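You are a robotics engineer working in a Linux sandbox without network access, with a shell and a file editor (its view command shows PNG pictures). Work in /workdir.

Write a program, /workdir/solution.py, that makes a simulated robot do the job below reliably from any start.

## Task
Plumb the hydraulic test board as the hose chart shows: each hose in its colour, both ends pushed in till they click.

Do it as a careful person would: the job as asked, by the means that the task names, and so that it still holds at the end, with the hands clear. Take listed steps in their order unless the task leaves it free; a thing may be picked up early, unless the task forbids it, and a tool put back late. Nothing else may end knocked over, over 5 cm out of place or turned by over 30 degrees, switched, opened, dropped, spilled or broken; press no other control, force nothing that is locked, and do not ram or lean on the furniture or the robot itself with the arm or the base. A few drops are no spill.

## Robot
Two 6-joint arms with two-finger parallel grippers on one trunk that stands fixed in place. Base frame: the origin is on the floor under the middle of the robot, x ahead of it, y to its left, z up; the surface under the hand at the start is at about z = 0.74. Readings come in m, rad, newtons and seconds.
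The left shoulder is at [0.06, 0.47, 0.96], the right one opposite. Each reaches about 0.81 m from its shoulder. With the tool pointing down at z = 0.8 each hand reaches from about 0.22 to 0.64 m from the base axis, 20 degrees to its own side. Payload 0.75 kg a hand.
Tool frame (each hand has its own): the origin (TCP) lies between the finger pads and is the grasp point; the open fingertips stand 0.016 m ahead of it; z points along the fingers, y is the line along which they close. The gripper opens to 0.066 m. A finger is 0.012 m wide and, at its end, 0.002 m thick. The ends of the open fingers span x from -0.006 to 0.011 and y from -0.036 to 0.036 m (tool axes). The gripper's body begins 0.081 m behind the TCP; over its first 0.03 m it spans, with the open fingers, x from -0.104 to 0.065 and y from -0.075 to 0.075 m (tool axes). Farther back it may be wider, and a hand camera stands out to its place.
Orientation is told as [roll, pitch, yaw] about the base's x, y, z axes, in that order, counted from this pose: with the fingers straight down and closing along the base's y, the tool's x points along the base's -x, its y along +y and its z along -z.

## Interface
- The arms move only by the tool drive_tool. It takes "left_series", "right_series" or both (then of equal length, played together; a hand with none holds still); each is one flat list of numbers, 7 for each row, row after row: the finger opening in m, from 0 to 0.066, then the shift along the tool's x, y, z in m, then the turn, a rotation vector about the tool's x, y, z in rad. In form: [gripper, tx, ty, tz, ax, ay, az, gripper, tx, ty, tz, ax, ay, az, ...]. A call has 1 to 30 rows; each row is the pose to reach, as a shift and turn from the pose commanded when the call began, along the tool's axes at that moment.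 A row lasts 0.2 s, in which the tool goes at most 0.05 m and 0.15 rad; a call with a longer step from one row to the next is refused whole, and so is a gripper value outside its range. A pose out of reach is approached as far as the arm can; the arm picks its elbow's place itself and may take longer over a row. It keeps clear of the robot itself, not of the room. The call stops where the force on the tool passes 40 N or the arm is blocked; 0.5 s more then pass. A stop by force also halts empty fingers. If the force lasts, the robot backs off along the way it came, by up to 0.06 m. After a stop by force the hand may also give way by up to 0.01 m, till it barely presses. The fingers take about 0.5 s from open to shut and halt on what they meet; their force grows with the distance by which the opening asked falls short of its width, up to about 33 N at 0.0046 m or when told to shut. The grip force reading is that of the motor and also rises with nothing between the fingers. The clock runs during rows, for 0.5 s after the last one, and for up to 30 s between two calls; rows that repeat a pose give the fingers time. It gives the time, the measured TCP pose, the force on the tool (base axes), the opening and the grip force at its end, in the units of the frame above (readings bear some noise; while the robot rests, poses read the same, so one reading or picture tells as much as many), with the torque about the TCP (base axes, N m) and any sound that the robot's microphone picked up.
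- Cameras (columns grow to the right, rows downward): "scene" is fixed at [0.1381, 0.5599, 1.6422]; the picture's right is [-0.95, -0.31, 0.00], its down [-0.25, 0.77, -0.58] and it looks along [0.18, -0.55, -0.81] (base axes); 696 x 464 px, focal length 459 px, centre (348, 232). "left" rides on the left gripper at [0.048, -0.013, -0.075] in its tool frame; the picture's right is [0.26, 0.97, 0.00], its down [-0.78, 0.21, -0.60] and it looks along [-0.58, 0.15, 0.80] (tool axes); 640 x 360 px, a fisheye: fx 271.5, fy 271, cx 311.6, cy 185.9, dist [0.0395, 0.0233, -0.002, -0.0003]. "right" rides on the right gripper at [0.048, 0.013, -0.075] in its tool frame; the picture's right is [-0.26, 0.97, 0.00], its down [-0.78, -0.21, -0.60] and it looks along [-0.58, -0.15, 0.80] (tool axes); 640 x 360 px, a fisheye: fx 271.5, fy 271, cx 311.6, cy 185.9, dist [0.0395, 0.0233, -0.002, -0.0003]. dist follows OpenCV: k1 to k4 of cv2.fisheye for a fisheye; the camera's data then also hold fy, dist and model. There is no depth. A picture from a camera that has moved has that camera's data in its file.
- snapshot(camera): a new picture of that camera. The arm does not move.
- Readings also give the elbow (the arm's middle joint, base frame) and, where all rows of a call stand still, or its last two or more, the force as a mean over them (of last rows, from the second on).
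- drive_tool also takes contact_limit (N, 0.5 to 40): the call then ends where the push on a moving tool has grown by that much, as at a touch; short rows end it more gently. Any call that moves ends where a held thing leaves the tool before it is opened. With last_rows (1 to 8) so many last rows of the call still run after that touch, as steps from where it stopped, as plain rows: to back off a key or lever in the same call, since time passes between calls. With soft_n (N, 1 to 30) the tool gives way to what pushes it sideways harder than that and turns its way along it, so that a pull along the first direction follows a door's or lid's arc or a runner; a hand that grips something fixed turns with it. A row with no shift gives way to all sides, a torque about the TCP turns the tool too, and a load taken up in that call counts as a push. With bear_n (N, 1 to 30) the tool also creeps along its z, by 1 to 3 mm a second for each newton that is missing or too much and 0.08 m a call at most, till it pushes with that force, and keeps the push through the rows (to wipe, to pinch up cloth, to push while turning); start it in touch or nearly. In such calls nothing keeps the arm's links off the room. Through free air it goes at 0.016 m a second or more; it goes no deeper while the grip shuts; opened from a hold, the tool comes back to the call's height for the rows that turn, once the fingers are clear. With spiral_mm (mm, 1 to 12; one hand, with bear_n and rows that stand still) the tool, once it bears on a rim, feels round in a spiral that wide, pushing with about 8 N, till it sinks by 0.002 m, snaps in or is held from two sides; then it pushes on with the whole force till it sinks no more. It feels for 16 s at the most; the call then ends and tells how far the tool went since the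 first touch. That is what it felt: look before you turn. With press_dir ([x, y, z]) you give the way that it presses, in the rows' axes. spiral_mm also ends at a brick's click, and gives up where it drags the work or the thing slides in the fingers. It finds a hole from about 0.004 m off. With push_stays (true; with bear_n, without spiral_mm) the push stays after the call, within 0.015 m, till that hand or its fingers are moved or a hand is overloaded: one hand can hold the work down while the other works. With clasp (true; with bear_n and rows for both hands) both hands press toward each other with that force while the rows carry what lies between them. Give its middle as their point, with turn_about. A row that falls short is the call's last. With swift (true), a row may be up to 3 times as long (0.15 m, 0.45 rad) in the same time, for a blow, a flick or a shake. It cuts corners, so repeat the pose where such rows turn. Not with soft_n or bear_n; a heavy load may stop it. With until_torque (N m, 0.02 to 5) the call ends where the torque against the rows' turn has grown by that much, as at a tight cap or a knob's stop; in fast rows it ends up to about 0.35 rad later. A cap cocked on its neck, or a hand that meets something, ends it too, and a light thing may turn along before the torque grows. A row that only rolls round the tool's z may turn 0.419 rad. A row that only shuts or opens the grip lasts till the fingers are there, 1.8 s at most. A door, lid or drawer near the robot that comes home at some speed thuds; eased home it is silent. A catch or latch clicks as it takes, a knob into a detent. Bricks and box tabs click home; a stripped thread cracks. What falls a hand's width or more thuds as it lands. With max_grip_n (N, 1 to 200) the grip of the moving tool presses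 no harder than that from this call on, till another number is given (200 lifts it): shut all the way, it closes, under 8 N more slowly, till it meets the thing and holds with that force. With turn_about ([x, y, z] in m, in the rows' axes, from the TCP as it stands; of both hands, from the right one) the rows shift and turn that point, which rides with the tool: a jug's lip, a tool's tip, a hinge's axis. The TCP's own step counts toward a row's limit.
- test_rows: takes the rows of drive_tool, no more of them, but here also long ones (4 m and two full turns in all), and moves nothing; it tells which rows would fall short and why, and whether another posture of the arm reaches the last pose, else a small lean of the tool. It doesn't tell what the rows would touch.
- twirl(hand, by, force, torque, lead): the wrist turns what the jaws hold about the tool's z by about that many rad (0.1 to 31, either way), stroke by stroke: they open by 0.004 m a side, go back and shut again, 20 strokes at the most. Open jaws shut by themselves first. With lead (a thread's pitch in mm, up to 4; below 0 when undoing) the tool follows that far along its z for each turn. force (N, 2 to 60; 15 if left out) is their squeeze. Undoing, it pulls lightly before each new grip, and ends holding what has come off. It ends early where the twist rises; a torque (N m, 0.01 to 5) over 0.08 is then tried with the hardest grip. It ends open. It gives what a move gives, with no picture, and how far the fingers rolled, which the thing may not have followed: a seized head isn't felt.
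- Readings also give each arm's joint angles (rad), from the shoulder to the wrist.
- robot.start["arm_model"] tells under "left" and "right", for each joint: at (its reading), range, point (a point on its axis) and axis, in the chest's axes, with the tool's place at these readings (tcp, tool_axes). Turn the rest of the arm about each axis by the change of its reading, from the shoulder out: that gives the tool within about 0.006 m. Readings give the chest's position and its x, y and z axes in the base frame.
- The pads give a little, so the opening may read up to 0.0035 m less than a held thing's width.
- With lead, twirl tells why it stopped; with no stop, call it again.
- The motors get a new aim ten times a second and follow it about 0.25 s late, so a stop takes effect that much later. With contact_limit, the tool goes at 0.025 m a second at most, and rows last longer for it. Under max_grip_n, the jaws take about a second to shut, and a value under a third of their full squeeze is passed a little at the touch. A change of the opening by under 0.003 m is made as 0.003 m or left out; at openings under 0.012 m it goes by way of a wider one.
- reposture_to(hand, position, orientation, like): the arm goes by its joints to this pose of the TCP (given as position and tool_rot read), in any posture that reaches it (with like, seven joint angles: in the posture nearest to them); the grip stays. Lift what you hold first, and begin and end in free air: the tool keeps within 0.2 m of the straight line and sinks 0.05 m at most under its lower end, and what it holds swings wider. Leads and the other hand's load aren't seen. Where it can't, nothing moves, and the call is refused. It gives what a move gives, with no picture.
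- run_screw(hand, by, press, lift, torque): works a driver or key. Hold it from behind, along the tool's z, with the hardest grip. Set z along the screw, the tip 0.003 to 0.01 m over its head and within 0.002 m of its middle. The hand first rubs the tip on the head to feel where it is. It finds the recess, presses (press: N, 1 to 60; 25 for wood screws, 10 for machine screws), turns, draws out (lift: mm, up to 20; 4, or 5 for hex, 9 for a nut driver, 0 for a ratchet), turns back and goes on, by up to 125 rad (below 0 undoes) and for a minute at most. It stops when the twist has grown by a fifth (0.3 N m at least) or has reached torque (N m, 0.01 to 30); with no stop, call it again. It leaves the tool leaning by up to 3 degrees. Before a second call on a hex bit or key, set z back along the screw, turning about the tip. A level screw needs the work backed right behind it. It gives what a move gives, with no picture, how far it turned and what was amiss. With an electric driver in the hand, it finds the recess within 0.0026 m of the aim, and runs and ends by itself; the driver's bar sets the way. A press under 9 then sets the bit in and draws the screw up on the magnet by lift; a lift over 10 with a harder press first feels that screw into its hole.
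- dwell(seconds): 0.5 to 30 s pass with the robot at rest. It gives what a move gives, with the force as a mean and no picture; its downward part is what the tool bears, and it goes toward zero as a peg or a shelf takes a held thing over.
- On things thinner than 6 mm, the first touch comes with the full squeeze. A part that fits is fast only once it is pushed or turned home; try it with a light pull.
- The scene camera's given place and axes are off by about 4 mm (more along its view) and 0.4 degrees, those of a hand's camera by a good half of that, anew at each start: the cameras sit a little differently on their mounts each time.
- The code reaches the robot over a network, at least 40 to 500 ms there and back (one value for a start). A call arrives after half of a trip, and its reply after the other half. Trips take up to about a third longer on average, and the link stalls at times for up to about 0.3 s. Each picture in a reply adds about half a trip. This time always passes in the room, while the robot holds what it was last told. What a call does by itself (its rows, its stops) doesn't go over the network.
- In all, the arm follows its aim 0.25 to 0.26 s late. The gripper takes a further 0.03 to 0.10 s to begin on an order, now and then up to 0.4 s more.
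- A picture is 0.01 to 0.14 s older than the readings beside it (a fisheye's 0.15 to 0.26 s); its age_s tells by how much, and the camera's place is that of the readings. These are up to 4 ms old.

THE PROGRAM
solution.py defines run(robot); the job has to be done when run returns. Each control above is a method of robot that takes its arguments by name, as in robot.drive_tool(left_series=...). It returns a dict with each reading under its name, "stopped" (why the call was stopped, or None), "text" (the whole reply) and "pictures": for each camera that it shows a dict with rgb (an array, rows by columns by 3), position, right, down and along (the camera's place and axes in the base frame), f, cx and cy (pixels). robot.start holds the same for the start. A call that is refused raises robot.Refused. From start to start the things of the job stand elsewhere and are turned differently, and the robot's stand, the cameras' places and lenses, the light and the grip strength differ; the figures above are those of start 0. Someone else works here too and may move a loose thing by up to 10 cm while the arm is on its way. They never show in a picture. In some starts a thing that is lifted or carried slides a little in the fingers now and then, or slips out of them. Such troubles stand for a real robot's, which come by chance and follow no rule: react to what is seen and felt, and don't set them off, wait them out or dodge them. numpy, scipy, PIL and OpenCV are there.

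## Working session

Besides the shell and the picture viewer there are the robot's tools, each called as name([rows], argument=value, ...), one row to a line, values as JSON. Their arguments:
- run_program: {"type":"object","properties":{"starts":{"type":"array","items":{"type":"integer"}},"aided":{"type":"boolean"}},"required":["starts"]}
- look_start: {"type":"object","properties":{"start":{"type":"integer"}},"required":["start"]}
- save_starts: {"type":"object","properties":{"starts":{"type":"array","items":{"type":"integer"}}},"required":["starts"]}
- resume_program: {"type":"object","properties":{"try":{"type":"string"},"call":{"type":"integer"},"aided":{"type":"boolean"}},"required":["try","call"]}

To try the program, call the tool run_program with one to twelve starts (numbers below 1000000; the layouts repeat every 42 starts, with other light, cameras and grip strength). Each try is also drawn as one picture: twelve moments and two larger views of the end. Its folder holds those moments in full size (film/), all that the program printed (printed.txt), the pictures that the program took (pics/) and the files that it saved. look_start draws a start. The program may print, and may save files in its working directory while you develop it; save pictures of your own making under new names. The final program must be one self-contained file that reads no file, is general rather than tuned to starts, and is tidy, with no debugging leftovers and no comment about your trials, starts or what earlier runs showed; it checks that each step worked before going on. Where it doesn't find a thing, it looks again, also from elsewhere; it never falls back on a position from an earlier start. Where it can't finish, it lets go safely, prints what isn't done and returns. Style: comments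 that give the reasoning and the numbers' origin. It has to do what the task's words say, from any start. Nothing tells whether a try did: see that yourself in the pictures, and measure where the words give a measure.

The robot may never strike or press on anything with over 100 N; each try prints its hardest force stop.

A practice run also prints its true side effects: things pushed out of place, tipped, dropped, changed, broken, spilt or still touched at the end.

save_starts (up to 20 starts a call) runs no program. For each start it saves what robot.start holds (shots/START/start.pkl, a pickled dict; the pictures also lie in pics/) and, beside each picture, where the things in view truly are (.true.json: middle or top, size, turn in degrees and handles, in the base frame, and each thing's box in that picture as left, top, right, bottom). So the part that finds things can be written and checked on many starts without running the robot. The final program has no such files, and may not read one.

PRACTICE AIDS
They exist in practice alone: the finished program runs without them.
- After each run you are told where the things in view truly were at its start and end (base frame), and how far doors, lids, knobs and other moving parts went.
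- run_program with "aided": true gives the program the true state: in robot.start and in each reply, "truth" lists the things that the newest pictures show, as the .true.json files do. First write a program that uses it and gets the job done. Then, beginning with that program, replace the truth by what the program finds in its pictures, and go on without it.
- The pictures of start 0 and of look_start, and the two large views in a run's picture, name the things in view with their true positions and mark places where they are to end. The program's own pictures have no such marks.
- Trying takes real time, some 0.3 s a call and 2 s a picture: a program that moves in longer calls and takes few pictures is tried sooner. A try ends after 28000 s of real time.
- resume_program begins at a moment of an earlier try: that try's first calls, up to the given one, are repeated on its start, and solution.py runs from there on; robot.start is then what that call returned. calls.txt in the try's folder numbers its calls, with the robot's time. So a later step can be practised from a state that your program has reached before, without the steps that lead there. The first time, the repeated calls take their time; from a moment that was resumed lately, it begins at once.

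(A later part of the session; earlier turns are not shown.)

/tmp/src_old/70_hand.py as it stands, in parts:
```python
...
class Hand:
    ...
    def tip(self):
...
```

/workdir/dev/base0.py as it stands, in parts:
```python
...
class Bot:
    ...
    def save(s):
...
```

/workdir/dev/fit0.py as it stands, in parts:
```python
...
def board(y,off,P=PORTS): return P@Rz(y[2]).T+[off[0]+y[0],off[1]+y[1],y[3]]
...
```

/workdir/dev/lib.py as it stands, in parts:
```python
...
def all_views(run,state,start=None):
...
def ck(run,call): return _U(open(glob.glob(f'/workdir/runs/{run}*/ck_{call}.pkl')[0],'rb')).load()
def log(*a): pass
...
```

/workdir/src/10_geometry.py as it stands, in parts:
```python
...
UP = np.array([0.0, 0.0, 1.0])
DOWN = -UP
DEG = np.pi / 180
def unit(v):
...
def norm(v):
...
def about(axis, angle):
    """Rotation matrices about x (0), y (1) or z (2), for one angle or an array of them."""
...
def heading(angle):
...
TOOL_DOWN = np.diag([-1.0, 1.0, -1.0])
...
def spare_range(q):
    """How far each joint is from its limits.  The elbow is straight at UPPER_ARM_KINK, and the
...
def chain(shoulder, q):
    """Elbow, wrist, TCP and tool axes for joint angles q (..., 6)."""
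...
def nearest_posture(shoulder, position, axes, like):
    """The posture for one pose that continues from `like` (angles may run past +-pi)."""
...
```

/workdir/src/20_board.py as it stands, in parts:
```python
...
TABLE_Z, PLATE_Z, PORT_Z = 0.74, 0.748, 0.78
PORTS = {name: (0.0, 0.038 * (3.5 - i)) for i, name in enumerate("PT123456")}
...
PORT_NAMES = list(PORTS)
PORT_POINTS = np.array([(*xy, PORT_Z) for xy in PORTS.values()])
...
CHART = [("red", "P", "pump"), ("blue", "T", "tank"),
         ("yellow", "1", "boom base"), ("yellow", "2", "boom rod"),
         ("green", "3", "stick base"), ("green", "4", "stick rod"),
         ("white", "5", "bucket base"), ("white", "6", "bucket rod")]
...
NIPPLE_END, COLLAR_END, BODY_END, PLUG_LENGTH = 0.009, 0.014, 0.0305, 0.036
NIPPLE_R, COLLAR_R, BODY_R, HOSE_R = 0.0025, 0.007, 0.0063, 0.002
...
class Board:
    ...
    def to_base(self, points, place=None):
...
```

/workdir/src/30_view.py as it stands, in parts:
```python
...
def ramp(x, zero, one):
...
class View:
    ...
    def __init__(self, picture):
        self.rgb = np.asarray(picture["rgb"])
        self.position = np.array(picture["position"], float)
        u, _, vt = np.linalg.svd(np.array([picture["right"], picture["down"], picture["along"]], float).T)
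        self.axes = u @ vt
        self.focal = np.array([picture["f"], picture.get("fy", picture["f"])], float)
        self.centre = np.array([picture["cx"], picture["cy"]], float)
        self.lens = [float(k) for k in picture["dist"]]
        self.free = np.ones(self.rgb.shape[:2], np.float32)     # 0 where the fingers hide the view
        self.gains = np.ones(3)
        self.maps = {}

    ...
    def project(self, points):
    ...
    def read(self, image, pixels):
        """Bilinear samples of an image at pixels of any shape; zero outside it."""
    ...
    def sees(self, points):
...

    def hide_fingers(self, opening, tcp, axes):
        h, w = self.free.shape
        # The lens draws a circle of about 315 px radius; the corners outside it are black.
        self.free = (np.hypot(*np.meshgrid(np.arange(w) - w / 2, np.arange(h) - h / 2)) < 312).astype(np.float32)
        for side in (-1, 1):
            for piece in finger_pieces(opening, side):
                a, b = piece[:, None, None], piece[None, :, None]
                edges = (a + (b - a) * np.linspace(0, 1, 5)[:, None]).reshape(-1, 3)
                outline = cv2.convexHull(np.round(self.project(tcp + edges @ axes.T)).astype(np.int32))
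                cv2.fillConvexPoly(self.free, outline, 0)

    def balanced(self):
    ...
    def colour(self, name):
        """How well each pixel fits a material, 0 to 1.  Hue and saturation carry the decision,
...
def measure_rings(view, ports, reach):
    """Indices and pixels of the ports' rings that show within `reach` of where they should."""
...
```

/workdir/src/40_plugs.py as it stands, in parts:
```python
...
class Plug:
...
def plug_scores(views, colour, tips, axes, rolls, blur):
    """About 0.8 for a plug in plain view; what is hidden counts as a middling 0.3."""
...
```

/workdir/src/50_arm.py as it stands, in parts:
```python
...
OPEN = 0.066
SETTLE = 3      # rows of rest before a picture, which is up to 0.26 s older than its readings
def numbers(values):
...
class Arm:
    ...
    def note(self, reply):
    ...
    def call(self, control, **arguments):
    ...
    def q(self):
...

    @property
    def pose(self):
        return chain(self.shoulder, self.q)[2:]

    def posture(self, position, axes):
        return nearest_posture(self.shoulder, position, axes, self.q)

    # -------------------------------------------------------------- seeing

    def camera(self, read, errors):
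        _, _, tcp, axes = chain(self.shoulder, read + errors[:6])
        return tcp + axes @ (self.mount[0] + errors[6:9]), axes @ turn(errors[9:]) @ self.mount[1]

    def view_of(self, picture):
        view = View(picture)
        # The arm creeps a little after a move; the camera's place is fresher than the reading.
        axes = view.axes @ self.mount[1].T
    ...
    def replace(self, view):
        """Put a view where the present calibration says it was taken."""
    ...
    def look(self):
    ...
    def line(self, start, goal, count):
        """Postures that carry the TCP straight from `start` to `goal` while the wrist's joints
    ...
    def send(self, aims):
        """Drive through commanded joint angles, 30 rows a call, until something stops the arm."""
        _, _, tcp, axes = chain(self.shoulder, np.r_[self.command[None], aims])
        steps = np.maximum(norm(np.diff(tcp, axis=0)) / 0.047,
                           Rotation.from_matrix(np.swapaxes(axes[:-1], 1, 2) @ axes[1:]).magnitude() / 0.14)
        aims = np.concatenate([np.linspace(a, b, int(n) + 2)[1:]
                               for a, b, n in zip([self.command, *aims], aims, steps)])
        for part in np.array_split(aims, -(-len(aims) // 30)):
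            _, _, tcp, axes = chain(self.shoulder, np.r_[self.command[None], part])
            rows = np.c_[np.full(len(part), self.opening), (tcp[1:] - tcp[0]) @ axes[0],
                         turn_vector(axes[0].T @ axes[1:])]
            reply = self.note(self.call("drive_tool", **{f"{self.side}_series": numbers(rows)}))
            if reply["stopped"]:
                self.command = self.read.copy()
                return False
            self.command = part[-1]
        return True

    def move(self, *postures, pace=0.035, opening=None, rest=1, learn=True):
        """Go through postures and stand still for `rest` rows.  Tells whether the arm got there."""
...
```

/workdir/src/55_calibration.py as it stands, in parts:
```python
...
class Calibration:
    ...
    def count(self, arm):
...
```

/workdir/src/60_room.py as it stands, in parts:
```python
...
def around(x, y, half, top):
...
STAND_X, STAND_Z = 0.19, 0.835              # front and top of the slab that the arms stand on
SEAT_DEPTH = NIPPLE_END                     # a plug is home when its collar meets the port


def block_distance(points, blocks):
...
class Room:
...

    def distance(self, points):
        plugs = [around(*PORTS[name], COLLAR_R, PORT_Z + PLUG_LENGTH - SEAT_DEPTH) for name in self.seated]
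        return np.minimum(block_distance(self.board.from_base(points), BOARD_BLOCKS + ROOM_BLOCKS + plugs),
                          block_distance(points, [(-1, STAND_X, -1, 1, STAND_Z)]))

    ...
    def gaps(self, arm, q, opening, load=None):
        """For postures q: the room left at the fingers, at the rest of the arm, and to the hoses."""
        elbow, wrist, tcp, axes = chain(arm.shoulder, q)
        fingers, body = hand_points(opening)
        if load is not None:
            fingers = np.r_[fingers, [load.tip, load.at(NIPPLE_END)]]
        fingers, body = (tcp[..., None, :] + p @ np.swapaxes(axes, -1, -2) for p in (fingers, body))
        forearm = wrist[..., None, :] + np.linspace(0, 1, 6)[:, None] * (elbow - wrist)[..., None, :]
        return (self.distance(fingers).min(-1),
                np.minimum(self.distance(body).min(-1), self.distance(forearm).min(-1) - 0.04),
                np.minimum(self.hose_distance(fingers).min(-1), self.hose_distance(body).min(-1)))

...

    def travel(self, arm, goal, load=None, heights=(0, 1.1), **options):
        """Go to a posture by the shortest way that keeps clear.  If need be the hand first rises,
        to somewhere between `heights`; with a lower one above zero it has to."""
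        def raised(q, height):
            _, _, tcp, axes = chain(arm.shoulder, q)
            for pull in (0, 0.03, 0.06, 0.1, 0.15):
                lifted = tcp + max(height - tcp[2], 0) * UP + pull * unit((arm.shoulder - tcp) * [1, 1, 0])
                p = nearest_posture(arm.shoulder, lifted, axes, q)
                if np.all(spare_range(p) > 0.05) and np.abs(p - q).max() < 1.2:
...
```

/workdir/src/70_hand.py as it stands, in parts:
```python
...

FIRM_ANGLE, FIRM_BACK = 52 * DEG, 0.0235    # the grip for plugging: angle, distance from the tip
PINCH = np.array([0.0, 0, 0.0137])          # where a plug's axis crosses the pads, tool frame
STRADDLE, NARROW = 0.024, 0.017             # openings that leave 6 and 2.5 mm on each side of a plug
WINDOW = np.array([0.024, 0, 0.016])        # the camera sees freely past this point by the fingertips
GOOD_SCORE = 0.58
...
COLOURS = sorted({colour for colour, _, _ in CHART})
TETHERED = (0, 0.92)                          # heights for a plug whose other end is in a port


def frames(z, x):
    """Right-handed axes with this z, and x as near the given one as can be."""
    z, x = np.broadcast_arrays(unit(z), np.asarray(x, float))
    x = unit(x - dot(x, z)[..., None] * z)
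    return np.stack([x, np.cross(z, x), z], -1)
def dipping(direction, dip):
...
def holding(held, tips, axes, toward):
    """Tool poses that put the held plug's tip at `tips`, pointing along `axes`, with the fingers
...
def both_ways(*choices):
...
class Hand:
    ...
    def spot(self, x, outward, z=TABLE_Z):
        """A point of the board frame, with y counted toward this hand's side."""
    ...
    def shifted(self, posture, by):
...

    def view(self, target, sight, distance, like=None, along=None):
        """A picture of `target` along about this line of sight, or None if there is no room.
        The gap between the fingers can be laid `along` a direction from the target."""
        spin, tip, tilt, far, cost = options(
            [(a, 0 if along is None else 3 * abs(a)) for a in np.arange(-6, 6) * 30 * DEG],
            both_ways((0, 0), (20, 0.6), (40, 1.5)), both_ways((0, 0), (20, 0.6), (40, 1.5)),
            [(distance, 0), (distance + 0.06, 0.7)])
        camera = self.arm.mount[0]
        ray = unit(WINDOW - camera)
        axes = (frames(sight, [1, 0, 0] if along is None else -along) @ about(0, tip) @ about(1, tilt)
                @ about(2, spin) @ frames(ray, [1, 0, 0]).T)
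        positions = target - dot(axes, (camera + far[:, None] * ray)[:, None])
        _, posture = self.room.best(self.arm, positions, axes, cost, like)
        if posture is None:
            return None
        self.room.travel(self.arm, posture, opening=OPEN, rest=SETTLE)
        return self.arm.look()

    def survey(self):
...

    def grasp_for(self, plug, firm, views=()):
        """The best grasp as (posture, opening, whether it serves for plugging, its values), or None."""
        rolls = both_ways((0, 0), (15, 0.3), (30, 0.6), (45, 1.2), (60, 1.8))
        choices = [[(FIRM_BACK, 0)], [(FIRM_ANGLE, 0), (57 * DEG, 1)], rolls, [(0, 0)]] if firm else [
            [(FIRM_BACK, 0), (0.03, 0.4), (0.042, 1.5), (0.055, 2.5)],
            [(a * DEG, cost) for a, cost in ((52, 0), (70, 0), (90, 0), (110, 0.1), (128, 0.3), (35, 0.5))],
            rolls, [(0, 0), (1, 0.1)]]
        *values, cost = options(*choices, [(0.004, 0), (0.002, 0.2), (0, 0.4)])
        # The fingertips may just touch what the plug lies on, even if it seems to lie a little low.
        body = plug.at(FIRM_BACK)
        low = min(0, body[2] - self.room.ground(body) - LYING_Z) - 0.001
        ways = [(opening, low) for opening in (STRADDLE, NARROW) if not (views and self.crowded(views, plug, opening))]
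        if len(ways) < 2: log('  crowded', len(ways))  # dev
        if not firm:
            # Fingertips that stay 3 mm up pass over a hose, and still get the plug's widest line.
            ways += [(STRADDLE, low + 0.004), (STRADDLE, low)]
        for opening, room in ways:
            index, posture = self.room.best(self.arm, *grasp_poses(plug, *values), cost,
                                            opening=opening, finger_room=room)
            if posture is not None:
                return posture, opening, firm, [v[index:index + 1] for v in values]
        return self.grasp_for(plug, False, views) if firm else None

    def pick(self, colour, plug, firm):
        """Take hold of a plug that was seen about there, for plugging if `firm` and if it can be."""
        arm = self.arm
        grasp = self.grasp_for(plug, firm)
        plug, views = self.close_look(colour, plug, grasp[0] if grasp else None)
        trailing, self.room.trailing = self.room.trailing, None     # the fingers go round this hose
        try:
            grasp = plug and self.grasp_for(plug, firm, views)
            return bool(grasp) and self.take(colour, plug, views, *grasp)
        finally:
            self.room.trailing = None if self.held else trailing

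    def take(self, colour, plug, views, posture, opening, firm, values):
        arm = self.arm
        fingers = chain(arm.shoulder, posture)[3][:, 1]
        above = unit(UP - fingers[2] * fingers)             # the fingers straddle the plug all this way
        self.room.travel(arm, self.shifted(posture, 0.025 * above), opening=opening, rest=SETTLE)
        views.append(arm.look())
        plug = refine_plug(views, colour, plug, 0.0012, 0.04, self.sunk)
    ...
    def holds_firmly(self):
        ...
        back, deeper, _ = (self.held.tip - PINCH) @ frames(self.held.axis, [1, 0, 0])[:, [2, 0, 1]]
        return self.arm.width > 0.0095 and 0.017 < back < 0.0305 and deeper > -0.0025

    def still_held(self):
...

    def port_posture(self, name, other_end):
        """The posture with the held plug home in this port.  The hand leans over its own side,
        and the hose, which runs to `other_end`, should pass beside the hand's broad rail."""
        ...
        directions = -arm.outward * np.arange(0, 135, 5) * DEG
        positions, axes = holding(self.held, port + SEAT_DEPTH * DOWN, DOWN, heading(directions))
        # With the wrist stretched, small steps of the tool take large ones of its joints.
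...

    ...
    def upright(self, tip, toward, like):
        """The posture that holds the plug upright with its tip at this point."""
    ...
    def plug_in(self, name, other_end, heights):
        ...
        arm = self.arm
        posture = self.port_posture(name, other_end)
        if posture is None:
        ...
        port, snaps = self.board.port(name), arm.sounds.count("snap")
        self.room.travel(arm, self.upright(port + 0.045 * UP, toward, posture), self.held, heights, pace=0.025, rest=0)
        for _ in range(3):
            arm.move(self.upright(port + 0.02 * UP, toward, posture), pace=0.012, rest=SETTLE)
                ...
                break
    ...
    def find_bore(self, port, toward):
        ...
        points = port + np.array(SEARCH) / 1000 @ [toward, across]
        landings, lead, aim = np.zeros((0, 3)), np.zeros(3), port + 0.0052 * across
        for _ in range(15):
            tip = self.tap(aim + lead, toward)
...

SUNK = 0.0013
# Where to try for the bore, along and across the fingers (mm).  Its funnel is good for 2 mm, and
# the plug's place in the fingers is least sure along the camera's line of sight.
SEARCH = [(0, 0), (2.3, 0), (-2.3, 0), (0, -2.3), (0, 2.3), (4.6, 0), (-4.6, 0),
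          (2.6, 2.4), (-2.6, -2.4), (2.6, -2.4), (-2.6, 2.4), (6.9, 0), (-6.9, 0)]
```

View /workdir/start0/pics/000_scene.png

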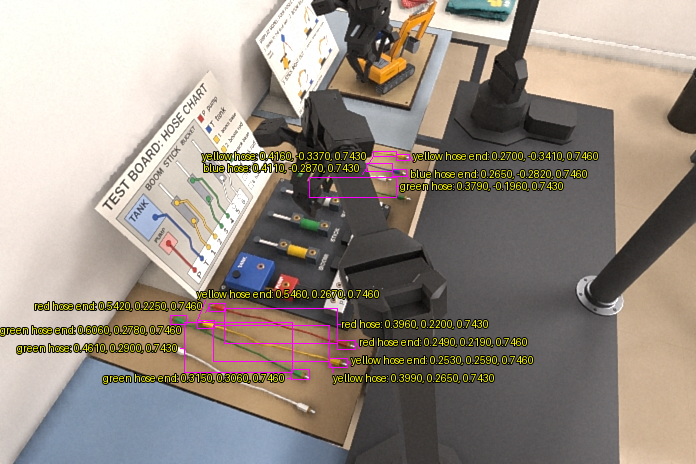

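```bash
cd /workdir/dev; cat j4.py; cat > k1.py <<'E'
from lib import *
import re
for run,c in (('033_start6',606),('033_start7',578)):
    job=ck(run,c); V=all_views(run,{'e':[h.arm.errors for h in job.hands]})
    # when seated
    when={}; cur=None
    for l in open(f'/workdir/runs/{run}/log.txt'):
        m=re.match(r'(\d+) \S+\s+port (.*) az',l)
        if m: cur=m.group(2)
        if 'HEARD' in l and 'snap' in l: when[cur]=int(l.split()[0])
    col={p:c for c,*ps in CHART for p in ps}
    rows=[]
    for v in V:
        h=job.hands[v.arm.side=='right']; v.gains=h.arm.gains
        ports=job.board.to_base(PORT_POINTS)
        idx,_=measure_rings(v,ports,0.002)
        for k,name in enumerate(PORT_NAMES):
            p=ports[k]; d=norm(v.position-p)
            if d>0.35 or v.sees(np.array([p+0.012*UP]))[0]<0.9: continue
            s=plug_scores([v],col[name],(p+SEAT_DEPTH*DOWN)[None],DOWN[None],0.26,0.0012)[0]
            pts=p+np.linspace(0.009,0.019,5)[:,None]*UP
            cc=v.read(v.colour(col[name]),v.project(pts)).mean()
            rows.append((v.call>when[name],s,k in idx,np.arccos((v.position-p)[2]/d)/DEG,d,cc,v.call,k))
    R=np.array(rows,float); np.save(f'/workdir/v/{run}_insp.npy',R)
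    for seated in (0,1):
        for a0,a1 in ((0,15),(15,25),(25,40),(40,60),(60,90)):
            r=R[(R[:,0]==seated)&(R[:,3]>=a0)&(R[:,3]<a1)]
            if len(r): print(run,'seated' if seated else 'empty ',a0,a1,len(r),'score',np.percentile(r[:,1],[0,5,50,95,100]).round(2),'ring %.2f'%r[:,2].mean(),'col',np.percentile(r[:,5],[0,5,50,95,100]).round(2))
E
python3 k1.py
```

```text
import sys; sys.path.insert(0,'/workdir/dev')
from lib import *
run,c,side=sys.argv[1],int(sys.argv[2]),sys.argv[3]
L=pickle.load(open('runs/%s/log.pkl'%run,'rb')); job=ck(run,c); a=job.hands[side=='right'].arm; room=job.room
for k in map(int,sys.argv[4:]):
    rep=L[k][2]; a.note(rep); p,R=a.pose
    print(k,'tcp board',job.board.from_base(p),'w',a.width,'F',rep[side+'_ft_force'],'T',rep[side+'_torque'],'q',a.q.round(2))
    for name,P in zip(('fingers','body'),hand_points(a.width)):
        W=p+P@R.T; d=room.distance(W); i=d.argsort()[:2]; print('  ',name,d[i],P[i].round(3).tolist(),job.board.from_base(W[i]).round(3).tolist())
033_start6 empty  0 15 18 score [0.3 0.3 0.3 0.3 0.3] ring 1.00 col [0.   0.   0.   0.45 0.46]
033_start6 empty  15 25 30 score [0.17 0.23 0.35 0.45 0.53] ring 0.63 col [0.   0.   0.03 0.81 1.  ]
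033_start6 empty  25 40 99 score [0.11 0.12 0.24 0.42 0.55] ring 0.78 col [0.   0.   0.   0.83 0.9 ]
033_start6 empty  40 60 149 score [0.08 0.11 0.19 0.37 0.47] ring 0.84 col [0. 0. 0. 1. 1.]
033_start6 empty  60 90 111 score [0.05 0.07 0.13 0.19 0.24] ring 0.32 col [0.   0.   0.15 1.   1.  ]
033_start6 seated 25 40 2 score [0.31 0.31 0.37 0.42 0.43] ring 0.00 col [0.8  0.81 0.9  0.99 1.  ]
033_start6 seated 40 60 24 score [0.18 0.25 0.47 0.61 0.68] ring 0.00 col [0.   0.11 1.   1.   1.  ]
033_start6 seated 60 90 115 score [0.06 0.18 0.54 0.7  0.77] ring 0.00 col [0.   0.03 1.   1.   1.  ]
033_start7 empty  0 15 15 score [0.3  0.3  0.3  0.3  0.31] ring 0.93 col [0.   0.   0.   0.35 0.42]
033_start7 empty  15 25 32 score [0.14 0.19 0.34 0.41 0.43] ring 0.56 col [0.   0.   0.12 0.52 0.84]
033_start7 empty  25 40 105 score [0.12 0.13 0.24 0.4  0.56] ring 0.67 col [0. 0. 0. 1. 1.]
033_start7 empty  40 60 141 score [0.09 0.11 0.17 0.33 0.41] ring 0.73 col [0. 0. 0. 1. 1.]
033_start7 empty  60 90 115 score [0.05 0.06 0.12 0.18 0.28] ring 0.25 col [0.   0.   0.09 1.   1.  ]
033_start7 seated 15 25 6 score [0.39 0.4  0.45 0.5  0.5 ] ring 0.00 col [1. 1. 1. 1. 1.]
033_start7 seated 25 40 2 score [0.35 0.35 0.35 0.36 0.36] ring 0.00 col [1. 1. 1. 1. 1.]
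033_start7 seated 40 60 34 score [0.2  0.25 0.36 0.56 0.67] ring 0.00 col [0.  0.1 1.  1.  1. ]
033_start7 seated 60 90 110 score [0.08 0.12 0.26 0.67 0.82] ring 0.00 col [0. 0. 1. 1. 1.]
```

```bash
cd /workdir; grep -h "hold:" runs/033_start*/log.txt | cut -c1-110; cd dev; cat > k2.py <<'E'
from lib import *
import re
for run,c in (('033_start6',606),('033_start7',578)):
    job=ck(run,c); V={v.call:v for v in all_views(run,{'e':[h.arm.errors for h in job.hands]})}
    for l in open(f'/workdir/runs/{run}/log.txt'):
        m=re.search(r'== plug (\S+)',l)
        if m: colour=m.group(1)
        m=re.search(r'theta (\S+) back (\S+) n (\S+)',l)
        if m: th,b,n=map(float,m.groups())
        if 'hold:' in l:
            v=V[int(l.split()[0])]; v.gains=job.hands[v.arm.side=='right'].arm.gains
            pos,tool=v.tool; out=[]
            for dt in range(-40,41,8):
                t=(th+dt)*DEG; ax=np.array([np.sin(t),0,np.cos(t)]); nn=np.array([ax[2],0,-ax[0]])
                S,N=[g.ravel() for g in np.meshgrid(np.arange(-12,12.1,0.5),np.arange(-3,3.1,1) if dt else [0])]
                tips=PINCH+((b+S)[:,None]*ax+(n+N)[:,None]*nn)/1000
                s=plug_scores([v],colour,pos+tips@tool.T,np.tile(tool@ax,(len(tips),1)),0.26,0.0008)
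                out.append(s.max())
            print(l.split()[0],colour.ljust(6),np.array(out).round(2),'gain %.2f'%(max(out)-out[5]))
E
python3 k2.py
```

```text
165 366s   hold: slide -1.0 score 0.57 w 0.0122 [true [-3.1 -3.5  0.9] dip 88]
189 416s   hold: slide 0.0 score 0.45 w 0.0120 [true [-2.2 -4.1 -0.5] dip 89]
229 498s   hold: slide 0.0 score 0.46 w 0.0122 [true [-2.4 -3.2 -0.1] dip 89]
251 546s   hold: slide -0.5 score 0.42 w 0.0122 [true [-1.3 -5.5  0.2] dip 88]
274 593s   hold: slide 0.0 score 0.48 w 0.0122 [true [-2.2 -4.  -0.1] dip 89]
318 706s   hold: slide 0.0 score 0.47 w 0.0122 [true [-1.  -5.8  0. ] dip 87]
342 754s   hold: slide -0.5 score 0.48 w 0.0122 [true [-1.7 -3.9  1. ] dip 87]
363 799s   hold: slide -0.5 score 0.45 w 0.0122 [true [-0.1 -5.1  1.2] dip 89]
400 875s   hold: slide 0.0 score 0.59 w 0.0122 [true [-0.2 -3.9 -0.1] dip 88]
435 943s   hold: slide -1.5 score 0.50 w 0.0122 [true [-0.  -6.4  0.9] dip 87]
459 995s   hold: slide 0.0 score 0.53 w 0.0122 [true [ -4.2  33.1 -28. ] dip 87]
482 1048s   hold: slide 0.0 score 0.51 w 0.0122 [true [-72.6  -6.9 -30.8] dip 89]
505 1093s   hold: slide -0.5 score 0.53 w 0.0122 
526 1143s   hold: slide 0.0 score 0.52 w 0.0122 
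548 1186s   hold: slide -0.5 score 0.49 w 0.0122 
556 1203s   hold: slide -5.5 score 0.45 w 0.0120 
577 1243s   hold: slide 0.0 score 0.53 w 0.0122 
599 1295s   hold: slide 0.5 score 0.49 w 0.0122 
166 426s   hold: slide 0.0 score 0.50 w 0.0121 [true [ 4.9  4.6 -0.4] dip 90]
189 480s   hold: slide 0.0 score 0.47 w 0.0121 [true [ 5.6  5.2 -0.2] dip 89]
212 531s   hold: slide 0.5 score 0.42 w 0.0121 [true [ 3.8  4.1 -0.3] dip 89]
235 589s   hold: slide 0.5 score 0.42 w 0.0105 [true [ 4.6  6.2 -0.5] dip 90]
257 639s   hold: slide 0.5 score 0.53 w 0.0121 [true [3.5 3.9 0.1] dip 89]
288 724s   hold: slide 0.5 score 0.43 w 0.0121 [true [5.3 4.8 0.1] dip 88]
311 776s   hold: slide 0.0 score 0.51 w 0.0121 [true [3.2 3.6 0.7] dip 89]
333 828s   hold: slide -1.0 score 0.37 w 0.0117 [true [3.7 6.4 0.9] dip 89]
355 883s   hold: slide 0.5 score 0.54 w 0.0121 [true [2.8 4.  0.9] dip 89]
391 963s   hold: slide -3.0 score 0.44 w 0.0121 [true [4.3 4.1 2.5] dip 84]
415 1020s   hold: slide 0.5 score 0.44 w 0.0121 [true [  4.7  40.7 -30.1] dip 90]
438 1081s   hold: slide 0.0 score 0.40 w 0.0121 [true [-63.    4.5 -30.7] dip 90]
461 1133s   hold: slide -0.5 score 0.48 w 0.0121 
482 1186s   hold: slide 0.0 score 0.44 w 0.0121 
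504 1236s   hold: slide 1.0 score 0.46 w 0.0105 
571 1378s   hold: slide -0.5 score 0.41 w 0.0121 
165 green  [0.31 0.34 0.38 0.45 0.52 0.58 0.62 0.6  0.5  0.45 0.39] gain 0.04
189 green  [0.31 0.29 0.34 0.41 0.46 0.45 0.5  0.48 0.43 0.43 0.39] gain 0.06
229 yellow [0.33 0.39 0.42 0.43 0.44 0.45 0.5  0.45 0.42 0.42 0.4 ] gain 0.05
251 yellow [0.32 0.32 0.33 0.35 0.35 0.42 0.47 0.47 0.45 0.47 0.45] gain 0.05
274 yellow [0.34 0.37 0.41 0.42 0.43 0.49 0.52 0.46 0.44 0.46 0.45] gain 0.03
318 yellow [0.37 0.37 0.41 0.43 0.44 0.47 0.47 0.47 0.44 0.42 0.37] gain 0.00
342 blue   [0.36 0.33 0.35 0.41 0.47 0.48 0.58 0.56 0.5  0.49 0.45] gain 0.10
363 blue   [0.29 0.32 0.39 0.46 0.46 0.45 0.49 0.46 0.42 0.41 0.38] gain 0.04
400 red    [0.32 0.35 0.38 0.44 0.49 0.59 0.65 0.6  0.52 0.5  0.46] gain 0.06
435 red    [0.36 0.37 0.4  0.44 0.47 0.5  0.52 0.5  0.45 0.4  0.34] gain 0.02
459 green  [0.3  0.34 0.37 0.46 0.48 0.53 0.52 0.46 0.37 0.34 0.3 ] gain 0.00
482 green  [0.3  0.31 0.35 0.42 0.5  0.51 0.5  0.48 0.38 0.36 0.38] gain 0.00
505 white  [0.35 0.34 0.39 0.5  0.53 0.53 0.52 0.48 0.4  0.39 0.35] gain 0.00
526 white  [0.32 0.33 0.38 0.49 0.5  0.52 0.57 0.52 0.41 0.41 0.44] gain 0.05
548 white  [0.34 0.37 0.38 0.47 0.51 0.49 0.54 0.51 0.38 0.35 0.35] gain 0.05
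556 white  [0.39 0.37 0.43 0.49 0.51 0.45 0.52 0.51 0.42 0.38 0.36] gain 0.07
577 white  [0.28 0.33 0.34 0.46 0.49 0.53 0.55 0.46 0.36 0.36 0.32] gain 0.02
599 white  [0.31 0.35 0.4  0.46 0.47 0.49 0.5  0.44 0.34 0.34 0.31] gain 0.01
166 green  [0.31 0.33 0.37 0.44 0.49 0.51 0.6  0.57 0.45 0.4  0.32] gain 0.09
189 green  [0.31 0.33 0.35 0.43 0.48 0.47 0.53 0.49 0.38 0.35 0.31] gain 0.06
212 yellow [0.4  0.42 0.41 0.44 0.46 0.42 0.49 0.43 0.41 0.41 0.36] gain 0.07
235 yellow [0.33 0.32 0.35 0.38 0.38 0.41 0.48 0.47 0.41 0.4  0.4 ] gain 0.07
257 yellow [0.3  0.36 0.4  0.46 0.51 0.53 0.54 0.51 0.5  0.47 0.42] gain 0.01
288 yellow [0.44 0.45 0.45 0.44 0.44 0.43 0.48 0.44 0.4  0.39 0.36] gain 0.05
311 blue   [0.3  0.33 0.38 0.46 0.48 0.51 0.57 0.53 0.41 0.36 0.31] gain 0.06
333 blue   [0.34 0.34 0.4  0.45 0.44 0.38 0.55 0.58 0.42 0.4  0.38] gain 0.20
355 red    [0.34 0.35 0.37 0.44 0.52 0.54 0.64 0.61 0.5  0.45 0.39] gain 0.10
391 red    [0.32 0.35 0.34 0.37 0.42 0.44 0.56 0.55 0.45 0.43 0.44] gain 0.11
415 green  [0.3  0.32 0.34 0.41 0.43 0.44 0.48 0.41 0.34 0.28 0.24] gain 0.04
438 green  [0.3  0.27 0.33 0.38 0.37 0.4  0.38 0.38 0.31 0.3  0.28] gain 0.00
461 white  [0.26 0.32 0.34 0.44 0.45 0.48 0.49 0.41 0.34 0.33 0.29] gain 0.01
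482 white  [0.34 0.32 0.36 0.42 0.46 0.43 0.44 0.37 0.35 0.34 0.32] gain 0.02
504 white  [0.25 0.3  0.35 0.39 0.46 0.46 0.53 0.48 0.38 0.33 0.32] gain 0.07
571 white  [0.32 0.33 0.37 0.43 0.46 0.4  0.41 0.36 0.29 0.33 0.35] gain 0.06
```

```bash
cd /workdir; cp -r src dev/src_033; python3 - <<'E'
import re
def sub(f,a,b,n=1):
    s=open('src/'+f).read(); assert s.count(a)>=1,(f,a); assert n!=1 or s.count(a)==1,(f,a,s.count(a)); open('src/'+f,'w').write(s.replace(a,b))
# ---- view
sub('30_view.py','''                edges = (a + (b - a) * np.linspace(0, 1, 5)[:, None]).reshape(-1, 3)
                outline = cv2.convexHull(np.round(self.project(tcp + edges @ axes.T)).astype(np.int32))
                cv2.fillConvexPoly(self.free, outline, 0)
''','''                self.hide(tcp + (a + (b - a) * np.linspace(0, 1, 5)[:, None]).reshape(-1, 3) @ axes.T)
''')
sub('30_view.py','''    def hide_fingers(self''','''    def hide(self, points):
        cv2.fillConvexPoly(self.free, cv2.convexHull(np.round(self.project(points)).astype(np.int32)), 0)

    def hide_fingers(self''')
sub('30_view.py','# 0 where the fingers hide the view','# 0 where something hides the view')
# ---- arm
sub('50_arm.py','''        _, _, tcp, axes = chain(self.shoulder, np.r_[self.command[None], aims])
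        steps =''','''        if not np.isfinite(aims).all():
            return False
        _, _, tcp, axes = chain(self.shoulder, np.r_[self.command[None], aims])
        steps =''')
sub('50_arm.py','''        reply = self.note(self.call(
            "reposture_to", hand=self.side, position=numbers(tcp), like=numbers(np.insert(aim * self.signs, 2, 0)),
            orientation=numbers(Rotation.from_matrix(axes @ TOOL_DOWN).as_euler("xyz"))))
        self.command''','''        try:
            reply = self.note(self.call(
                "reposture_to", hand=self.side, position=numbers(tcp), like=numbers(np.insert(aim * self.signs, 2, 0)),
                orientation=numbers(Rotation.from_matrix(axes @ TOOL_DOWN).as_euler("xyz"))))
        except self.robot.Refused:
            return self.move(posture)
        self.command''')
# ---- room
sub('60_room.py','''    def distance(self, points):
        plugs = [around(*PORTS[name], COLLAR_R, PORT_Z + PLUG_LENGTH - SEAT_DEPTH) for name in self.seated]
''','''    def distance(self, points, spare=0.0):
        """Distance to all that is hard, with `spare` more round the plugs that are home."""
        plugs = [around(*PORTS[name], COLLAR_R + spare, PLUG_TOP + 2 * spare) for name in self.seated]
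''')
sub('60_room.py','''SEAT_DEPTH = NIPPLE_END                     # a plug is home when its collar meets the port
''','''SEAT_DEPTH = NIPPLE_END                     # a plug is home when its collar meets the port
PLUG_TOP = PORT_Z + PLUG_LENGTH - SEAT_DEPTH
''')
sub('60_room.py','np.minimum(self.distance(body).min(-1), self','np.minimum(self.distance(body, 0.004).min(-1), self')
s=open('src/60_room.py').read(); i=s.index('    def travel(self')
open('src/60_room.py','w').write(s[:i]+'''    def way(self, arm, goal, opening, load, heights):
        """The postures of the shortest way to `goal` that keeps clear.  If need be the hand first
        rises, to somewhere between `heights`; with a lower one above zero it has to."""
        def trouble(stops):
            path = np.concatenate([arm.line(a, b, 10) for a, b in zip([arm.q, *stops], stops)])
            fingers, body, hoses = self.gaps(arm, path, opening, load)
            steps = norm(np.diff(chain(arm.shoulder, np.r_[arm.q[None], path])[2], axis=0))
            steps += 0.1 * np.abs(np.diff(np.r_[arm.q[None], path], axis=0)).max(1)
            gap = np.minimum(fingers, body)
            return steps @ (1 + 20 * ramp(gap, 0.025, 0) ** 2 + 500 * ramp(gap, 0.002, -0.01)
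                            + 30 * ramp(hoses, 0.02, -0.01))

        low = max(heights[0], min(arm.pose[0][2], chain(arm.shoulder, goal)[2][2]))
        levels = [h for h in (0.82, 0.86, 0.9, 0.95, 1.01, 1.06) if low < h < heights[1]]
        ways = [[arm.raised(arm.q, h), arm.raised(goal, h), goal] for h in levels]
        if not (heights[0] and ways):
            ways.append([goal])
        if heights[1] > 1:
            ways += [[arm.raised(arm.q, h), arm.home, arm.raised(goal, h), goal] for h in levels[-2:] or [0]]
        stops = min(ways, key=trouble)
        if trouble(stops) > 4: log('TROUBLE', trouble(stops), len(stops))  # dev
        return [b for a, b in zip([arm.q, *stops], stops) if np.abs(a - b).max() > 1e-3] or [goal]

    def travel(self, arm, goal, load=None, heights=(0, 1.1), **how):
        """Go to a posture.  If the hand meets something, it rises and tries once more, slowly."""
        if not np.isfinite(goal).all():
            return False
        opening = max(arm.width, how.get("opening", 0))
        for _ in range(2):
            if arm.move(*self.way(arm, goal, opening, load, heights), **how):
                return True
            arm.move(arm.raised(arm.q, arm.pose[0][2] + 0.03), pace=0.01)
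            how["pace"] = 0.015
        return False
''')
sub('50_arm.py','''    # -------------------------------------------------------------- seeing
''','''    def raised(self, q, height):
        """A posture with the TCP lifted to this height, and drawn in as far as that takes."""
        _, _, tcp, axes = chain(self.shoulder, q)
        for pull in (0, 0.03, 0.06, 0.1, 0.15):
            lifted = tcp + max(height - tcp[2], 0) * UP + pull * unit((self.shoulder - tcp) * [1, 1, 0])
            posture = nearest_posture(self.shoulder, lifted, axes, q)
            if np.all(spare_range(posture) > 0.05) and np.abs(posture - q).max() < 1.2:
                return posture
        return q

    # -------------------------------------------------------------- seeing
''')
# ---- hand
sub('70_hand.py','''FIRM_ANGLE, FIRM_BACK = 52 * DEG, 0.0235    # the grip for plugging: angle, distance from the tip
''','''FIRM_ANGLE, FIRM_BACK = 52 * DEG, 0.0235    # the grip for plugging: angle, distance from the tip
# At a port near the board's edge the hand may lie flatter, so it may stand steeper at the pick.
FIRM_ANGLES = [(FIRM_ANGLE, 0), (57 * DEG, 1), (63 * DEG, 2), (70 * DEG, 3)]
''')
sub('70_hand.py','''TETHERED = (0, 0.92)                          # heights for a plug whose other end is in a port
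''','''TETHERED = (0, 0.92)                        # heights for a plug whose other end is in a port
SUNK = 0.0013                               # taps on a rim agree to 0.7 mm; the bore takes 2 mm and more
# Where to try for the bore, along and across the fingers (mm).  Its funnel is good for 2 mm, and
# the plug's place in the fingers is least sure along the camera's line of sight.
SEARCH = [(0, 0), (2.3, 0), (-2.3, 0), (0, -2.3), (0, 2.3), (4.6, 0), (-4.6, 0),
          (2.6, 2.4), (-2.6, -2.4), (2.6, -2.4), (-2.6, 2.4), (6.9, 0), (-6.9, 0)]
''')
s=open('src/70_hand.py').read(); open('src/70_hand.py','w').write(s[:s.index('\n\nSUNK = 0.0013\n# Where')])
sub('70_hand.py','''    def view(self, target, sight, distance, like=None, along=None):
        """A picture of `target` along about this line of sight, or None if there is no room.
''','''    def face(self, target, sight, distance, like=None, along=None):
        """Turn the camera on `target` along about this line of sight, if there is room for that.
''')
sub('70_hand.py','''        if posture is None:
            return None
        self.room.travel(self.arm, posture, opening=OPEN, rest=SETTLE)
        return self.arm.look()
''','''        return posture is not None and self.room.travel(self.arm, posture, opening=OPEN, rest=SETTLE)

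    def view(self, *where):
        """A picture from there, or None.  Plugs that are home are masked in it, with 2 mm to
        spare, so that none is taken for a loose one."""
        if not self.face(*where):
            return None
        view = self.arm.look()
        circle = heading(np.arange(8) * np.pi / 4)
        hull = np.concatenate([r * circle + z * UP for r, z in ((0.009, 0), (0.009, 0.023), (0.005, 0.03))])
        for port in map(self.board.port, self.room.seated):
            if (port - view.position) @ view.axes[:, 2] > 0.02:
                view.hide(port + hull)
        return view

    def empty_ports(self):
        """The ports whose rings show, which a plug's collar would cover.  Hoses hide some of
        them, so the hand looks from its own side and from the front."""
        empty = set()
        for direction in (-self.arm.outward * np.pi / 2, 0):
            if self.face(self.spot(0.07, 0.06, PORT_Z), dipping(np.array(direction), np.array(60 * DEG)), 0.3):
                indices, _ = measure_rings(self.arm.look(), self.board.to_base(PORT_POINTS), 0.002)
                log('  rings at', [PORT_NAMES[k] for k in indices])  # dev
                empty |= {PORT_NAMES[k] for k in indices}
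        return empty
''')
sub('70_hand.py','''    def grasp_for(self, plug, firm, views=()):
        """The best grasp as (posture, opening, whether it serves for plugging, its values), or None."""
        rolls = both_ways((0, 0), (15, 0.3), (30, 0.6), (45, 1.2), (60, 1.8))
        choices = [[(FIRM_BACK, 0)], [(FIRM_ANGLE, 0), (57 * DEG, 1)], rolls, [(0, 0)]] if firm else [
''','''    def grasp_for(self, plug, angles, views=()):
        """The best grasp as (posture, opening, whether it serves for plugging, its values), or None.
        One for plugging, at one of these `angles`, comes first; any other only serves to move it."""
        firm = bool(angles)
        rolls = both_ways((0, 0), (15, 0.3), (30, 0.6), (45, 1.2), (60, 1.8))
        choices = [[(FIRM_BACK, 0)], angles, rolls, [(0, 0)]] if firm else [
''')
sub('70_hand.py','self.grasp_for(plug, False, views) if firm','self.grasp_for(plug, (), views) if firm')
sub('70_hand.py','''    def pick(self, colour, plug, firm):
        """Take hold of a plug that was seen about there, for plugging if `firm` and if it can be."""
        arm = self.arm
        grasp = self.grasp_for(plug, firm)
''','''    def pick(self, colour, plug, angles):
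        """Take hold of a plug that was seen about there."""
        grasp = self.grasp_for(plug, angles)
''')
sub('70_hand.py','grasp = plug and self.grasp_for(plug, firm, views)','grasp = plug and self.grasp_for(plug, angles, views)')
sub('70_hand.py','''        self.room.travel(arm, self.shifted(posture, 0.025 * above), opening=opening, rest=SETTLE)
''','''        if not self.room.travel(arm, self.shifted(posture, 0.025 * above), opening=opening, rest=SETTLE):
            return False
''')
sub('70_hand.py','deeper > -0.0025','deeper > -0.0032')
sub('70_hand.py','''    def port_posture(self, name, other_end):
        """The posture with the held plug home in this port.''','''    def firm_angles(self, name):
        """The angles between fingers and plug that leave the hand room at this port, even if the
        grip comes out 2 degrees steeper and 1.5 mm nearer the tip."""
        def fits(angle):
            axis = about(1, angle + 2 * DEG) @ UP
            held = Plug(PINCH + (FIRM_BACK - 0.0015) * axis, axis)
            return self.port_posture(name, held, self.board.port(name)) is not None

        return FIRM_ANGLES[:1] + [(angle, cost) for angle, cost in FIRM_ANGLES[1:] if fits(angle)]

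    def port_posture(self, name, held, other_end):
        """The posture with the held plug home in this port.''')
sub('70_hand.py','positions, axes = holding(self.held, port + SEAT_DEPTH','positions, axes = holding(held, port + SEAT_DEPTH')
sub('70_hand.py','posture = self.port_posture(name, other_end)','posture = self.port_posture(name, self.held, other_end)')
sub('70_hand.py','''        self.room.travel(arm, self.upright(port + 0.045 * UP, toward, posture), self.held, heights, pace=0.025, rest=0)
''','''        over = self.upright(port + 0.045 * UP, toward, posture)
        if not self.room.travel(arm, over, self.held, heights, pace=0.025, rest=0):
            self.still_held()
            return False
''')
sub('70_hand.py','''        landings, lead, aim = np.zeros((0, 3)), np.zeros(3), port + 0.0052 * across
''','''        # The first tap tends to land wide of the shoulder, so it is aimed at that side of the rim.
        aim = port + np.copysign(0.0048, across @ (port - self.arm.shoulder)) * across
        landings, lead = np.zeros((0, 3)), np.zeros(3)
''')
E
sed -n 1,30p dev/j5.py
```

```text
import sys; sys.path.insert(0,'/workdir/dev')
from lib import *
job=ck('030_start1',29)
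held=Plug(PINCH+0.0245*np.array([np.sin(52*DEG),0,np.cos(52*DEG)])+0.001*np.array([np.cos(52*DEG),0,-np.sin(52*DEG)]),[np.sin(52*DEG),0,np.cos(52*DEG)])
print((held.tip - PINCH) @ frames(held.axis, [1, 0, 0])[:, [2, 0, 1]])
for place in ([0.29,-0.09,0],[0.29,0.07,0],[0.35,0,0],[0.41,-0.09,0],[0.41,0.07,0]):
    job.board.place=np.array(place); job.room.seated={}; print(place)
    for h in job.hands:
        h.held=held; out=[]
        for c,a,b in ROWS[h.arm.side]:
            m,_,cost=h.landings(a,0.2)
            for name,other in ((a,m[cost.argmin()]),(b,job.board.port(a))):
                q=h.port_posture(name,other)
                out.append('%s:%s'%(name[:7],'NONE' if q is None else '%.0f/%.2f'%(azimuth(chain(h.arm.shoulder,q)[3][:,2])/DEG,q[4])))
                job.room.seated[name]=c
        print('  ',' '.join(out))
```

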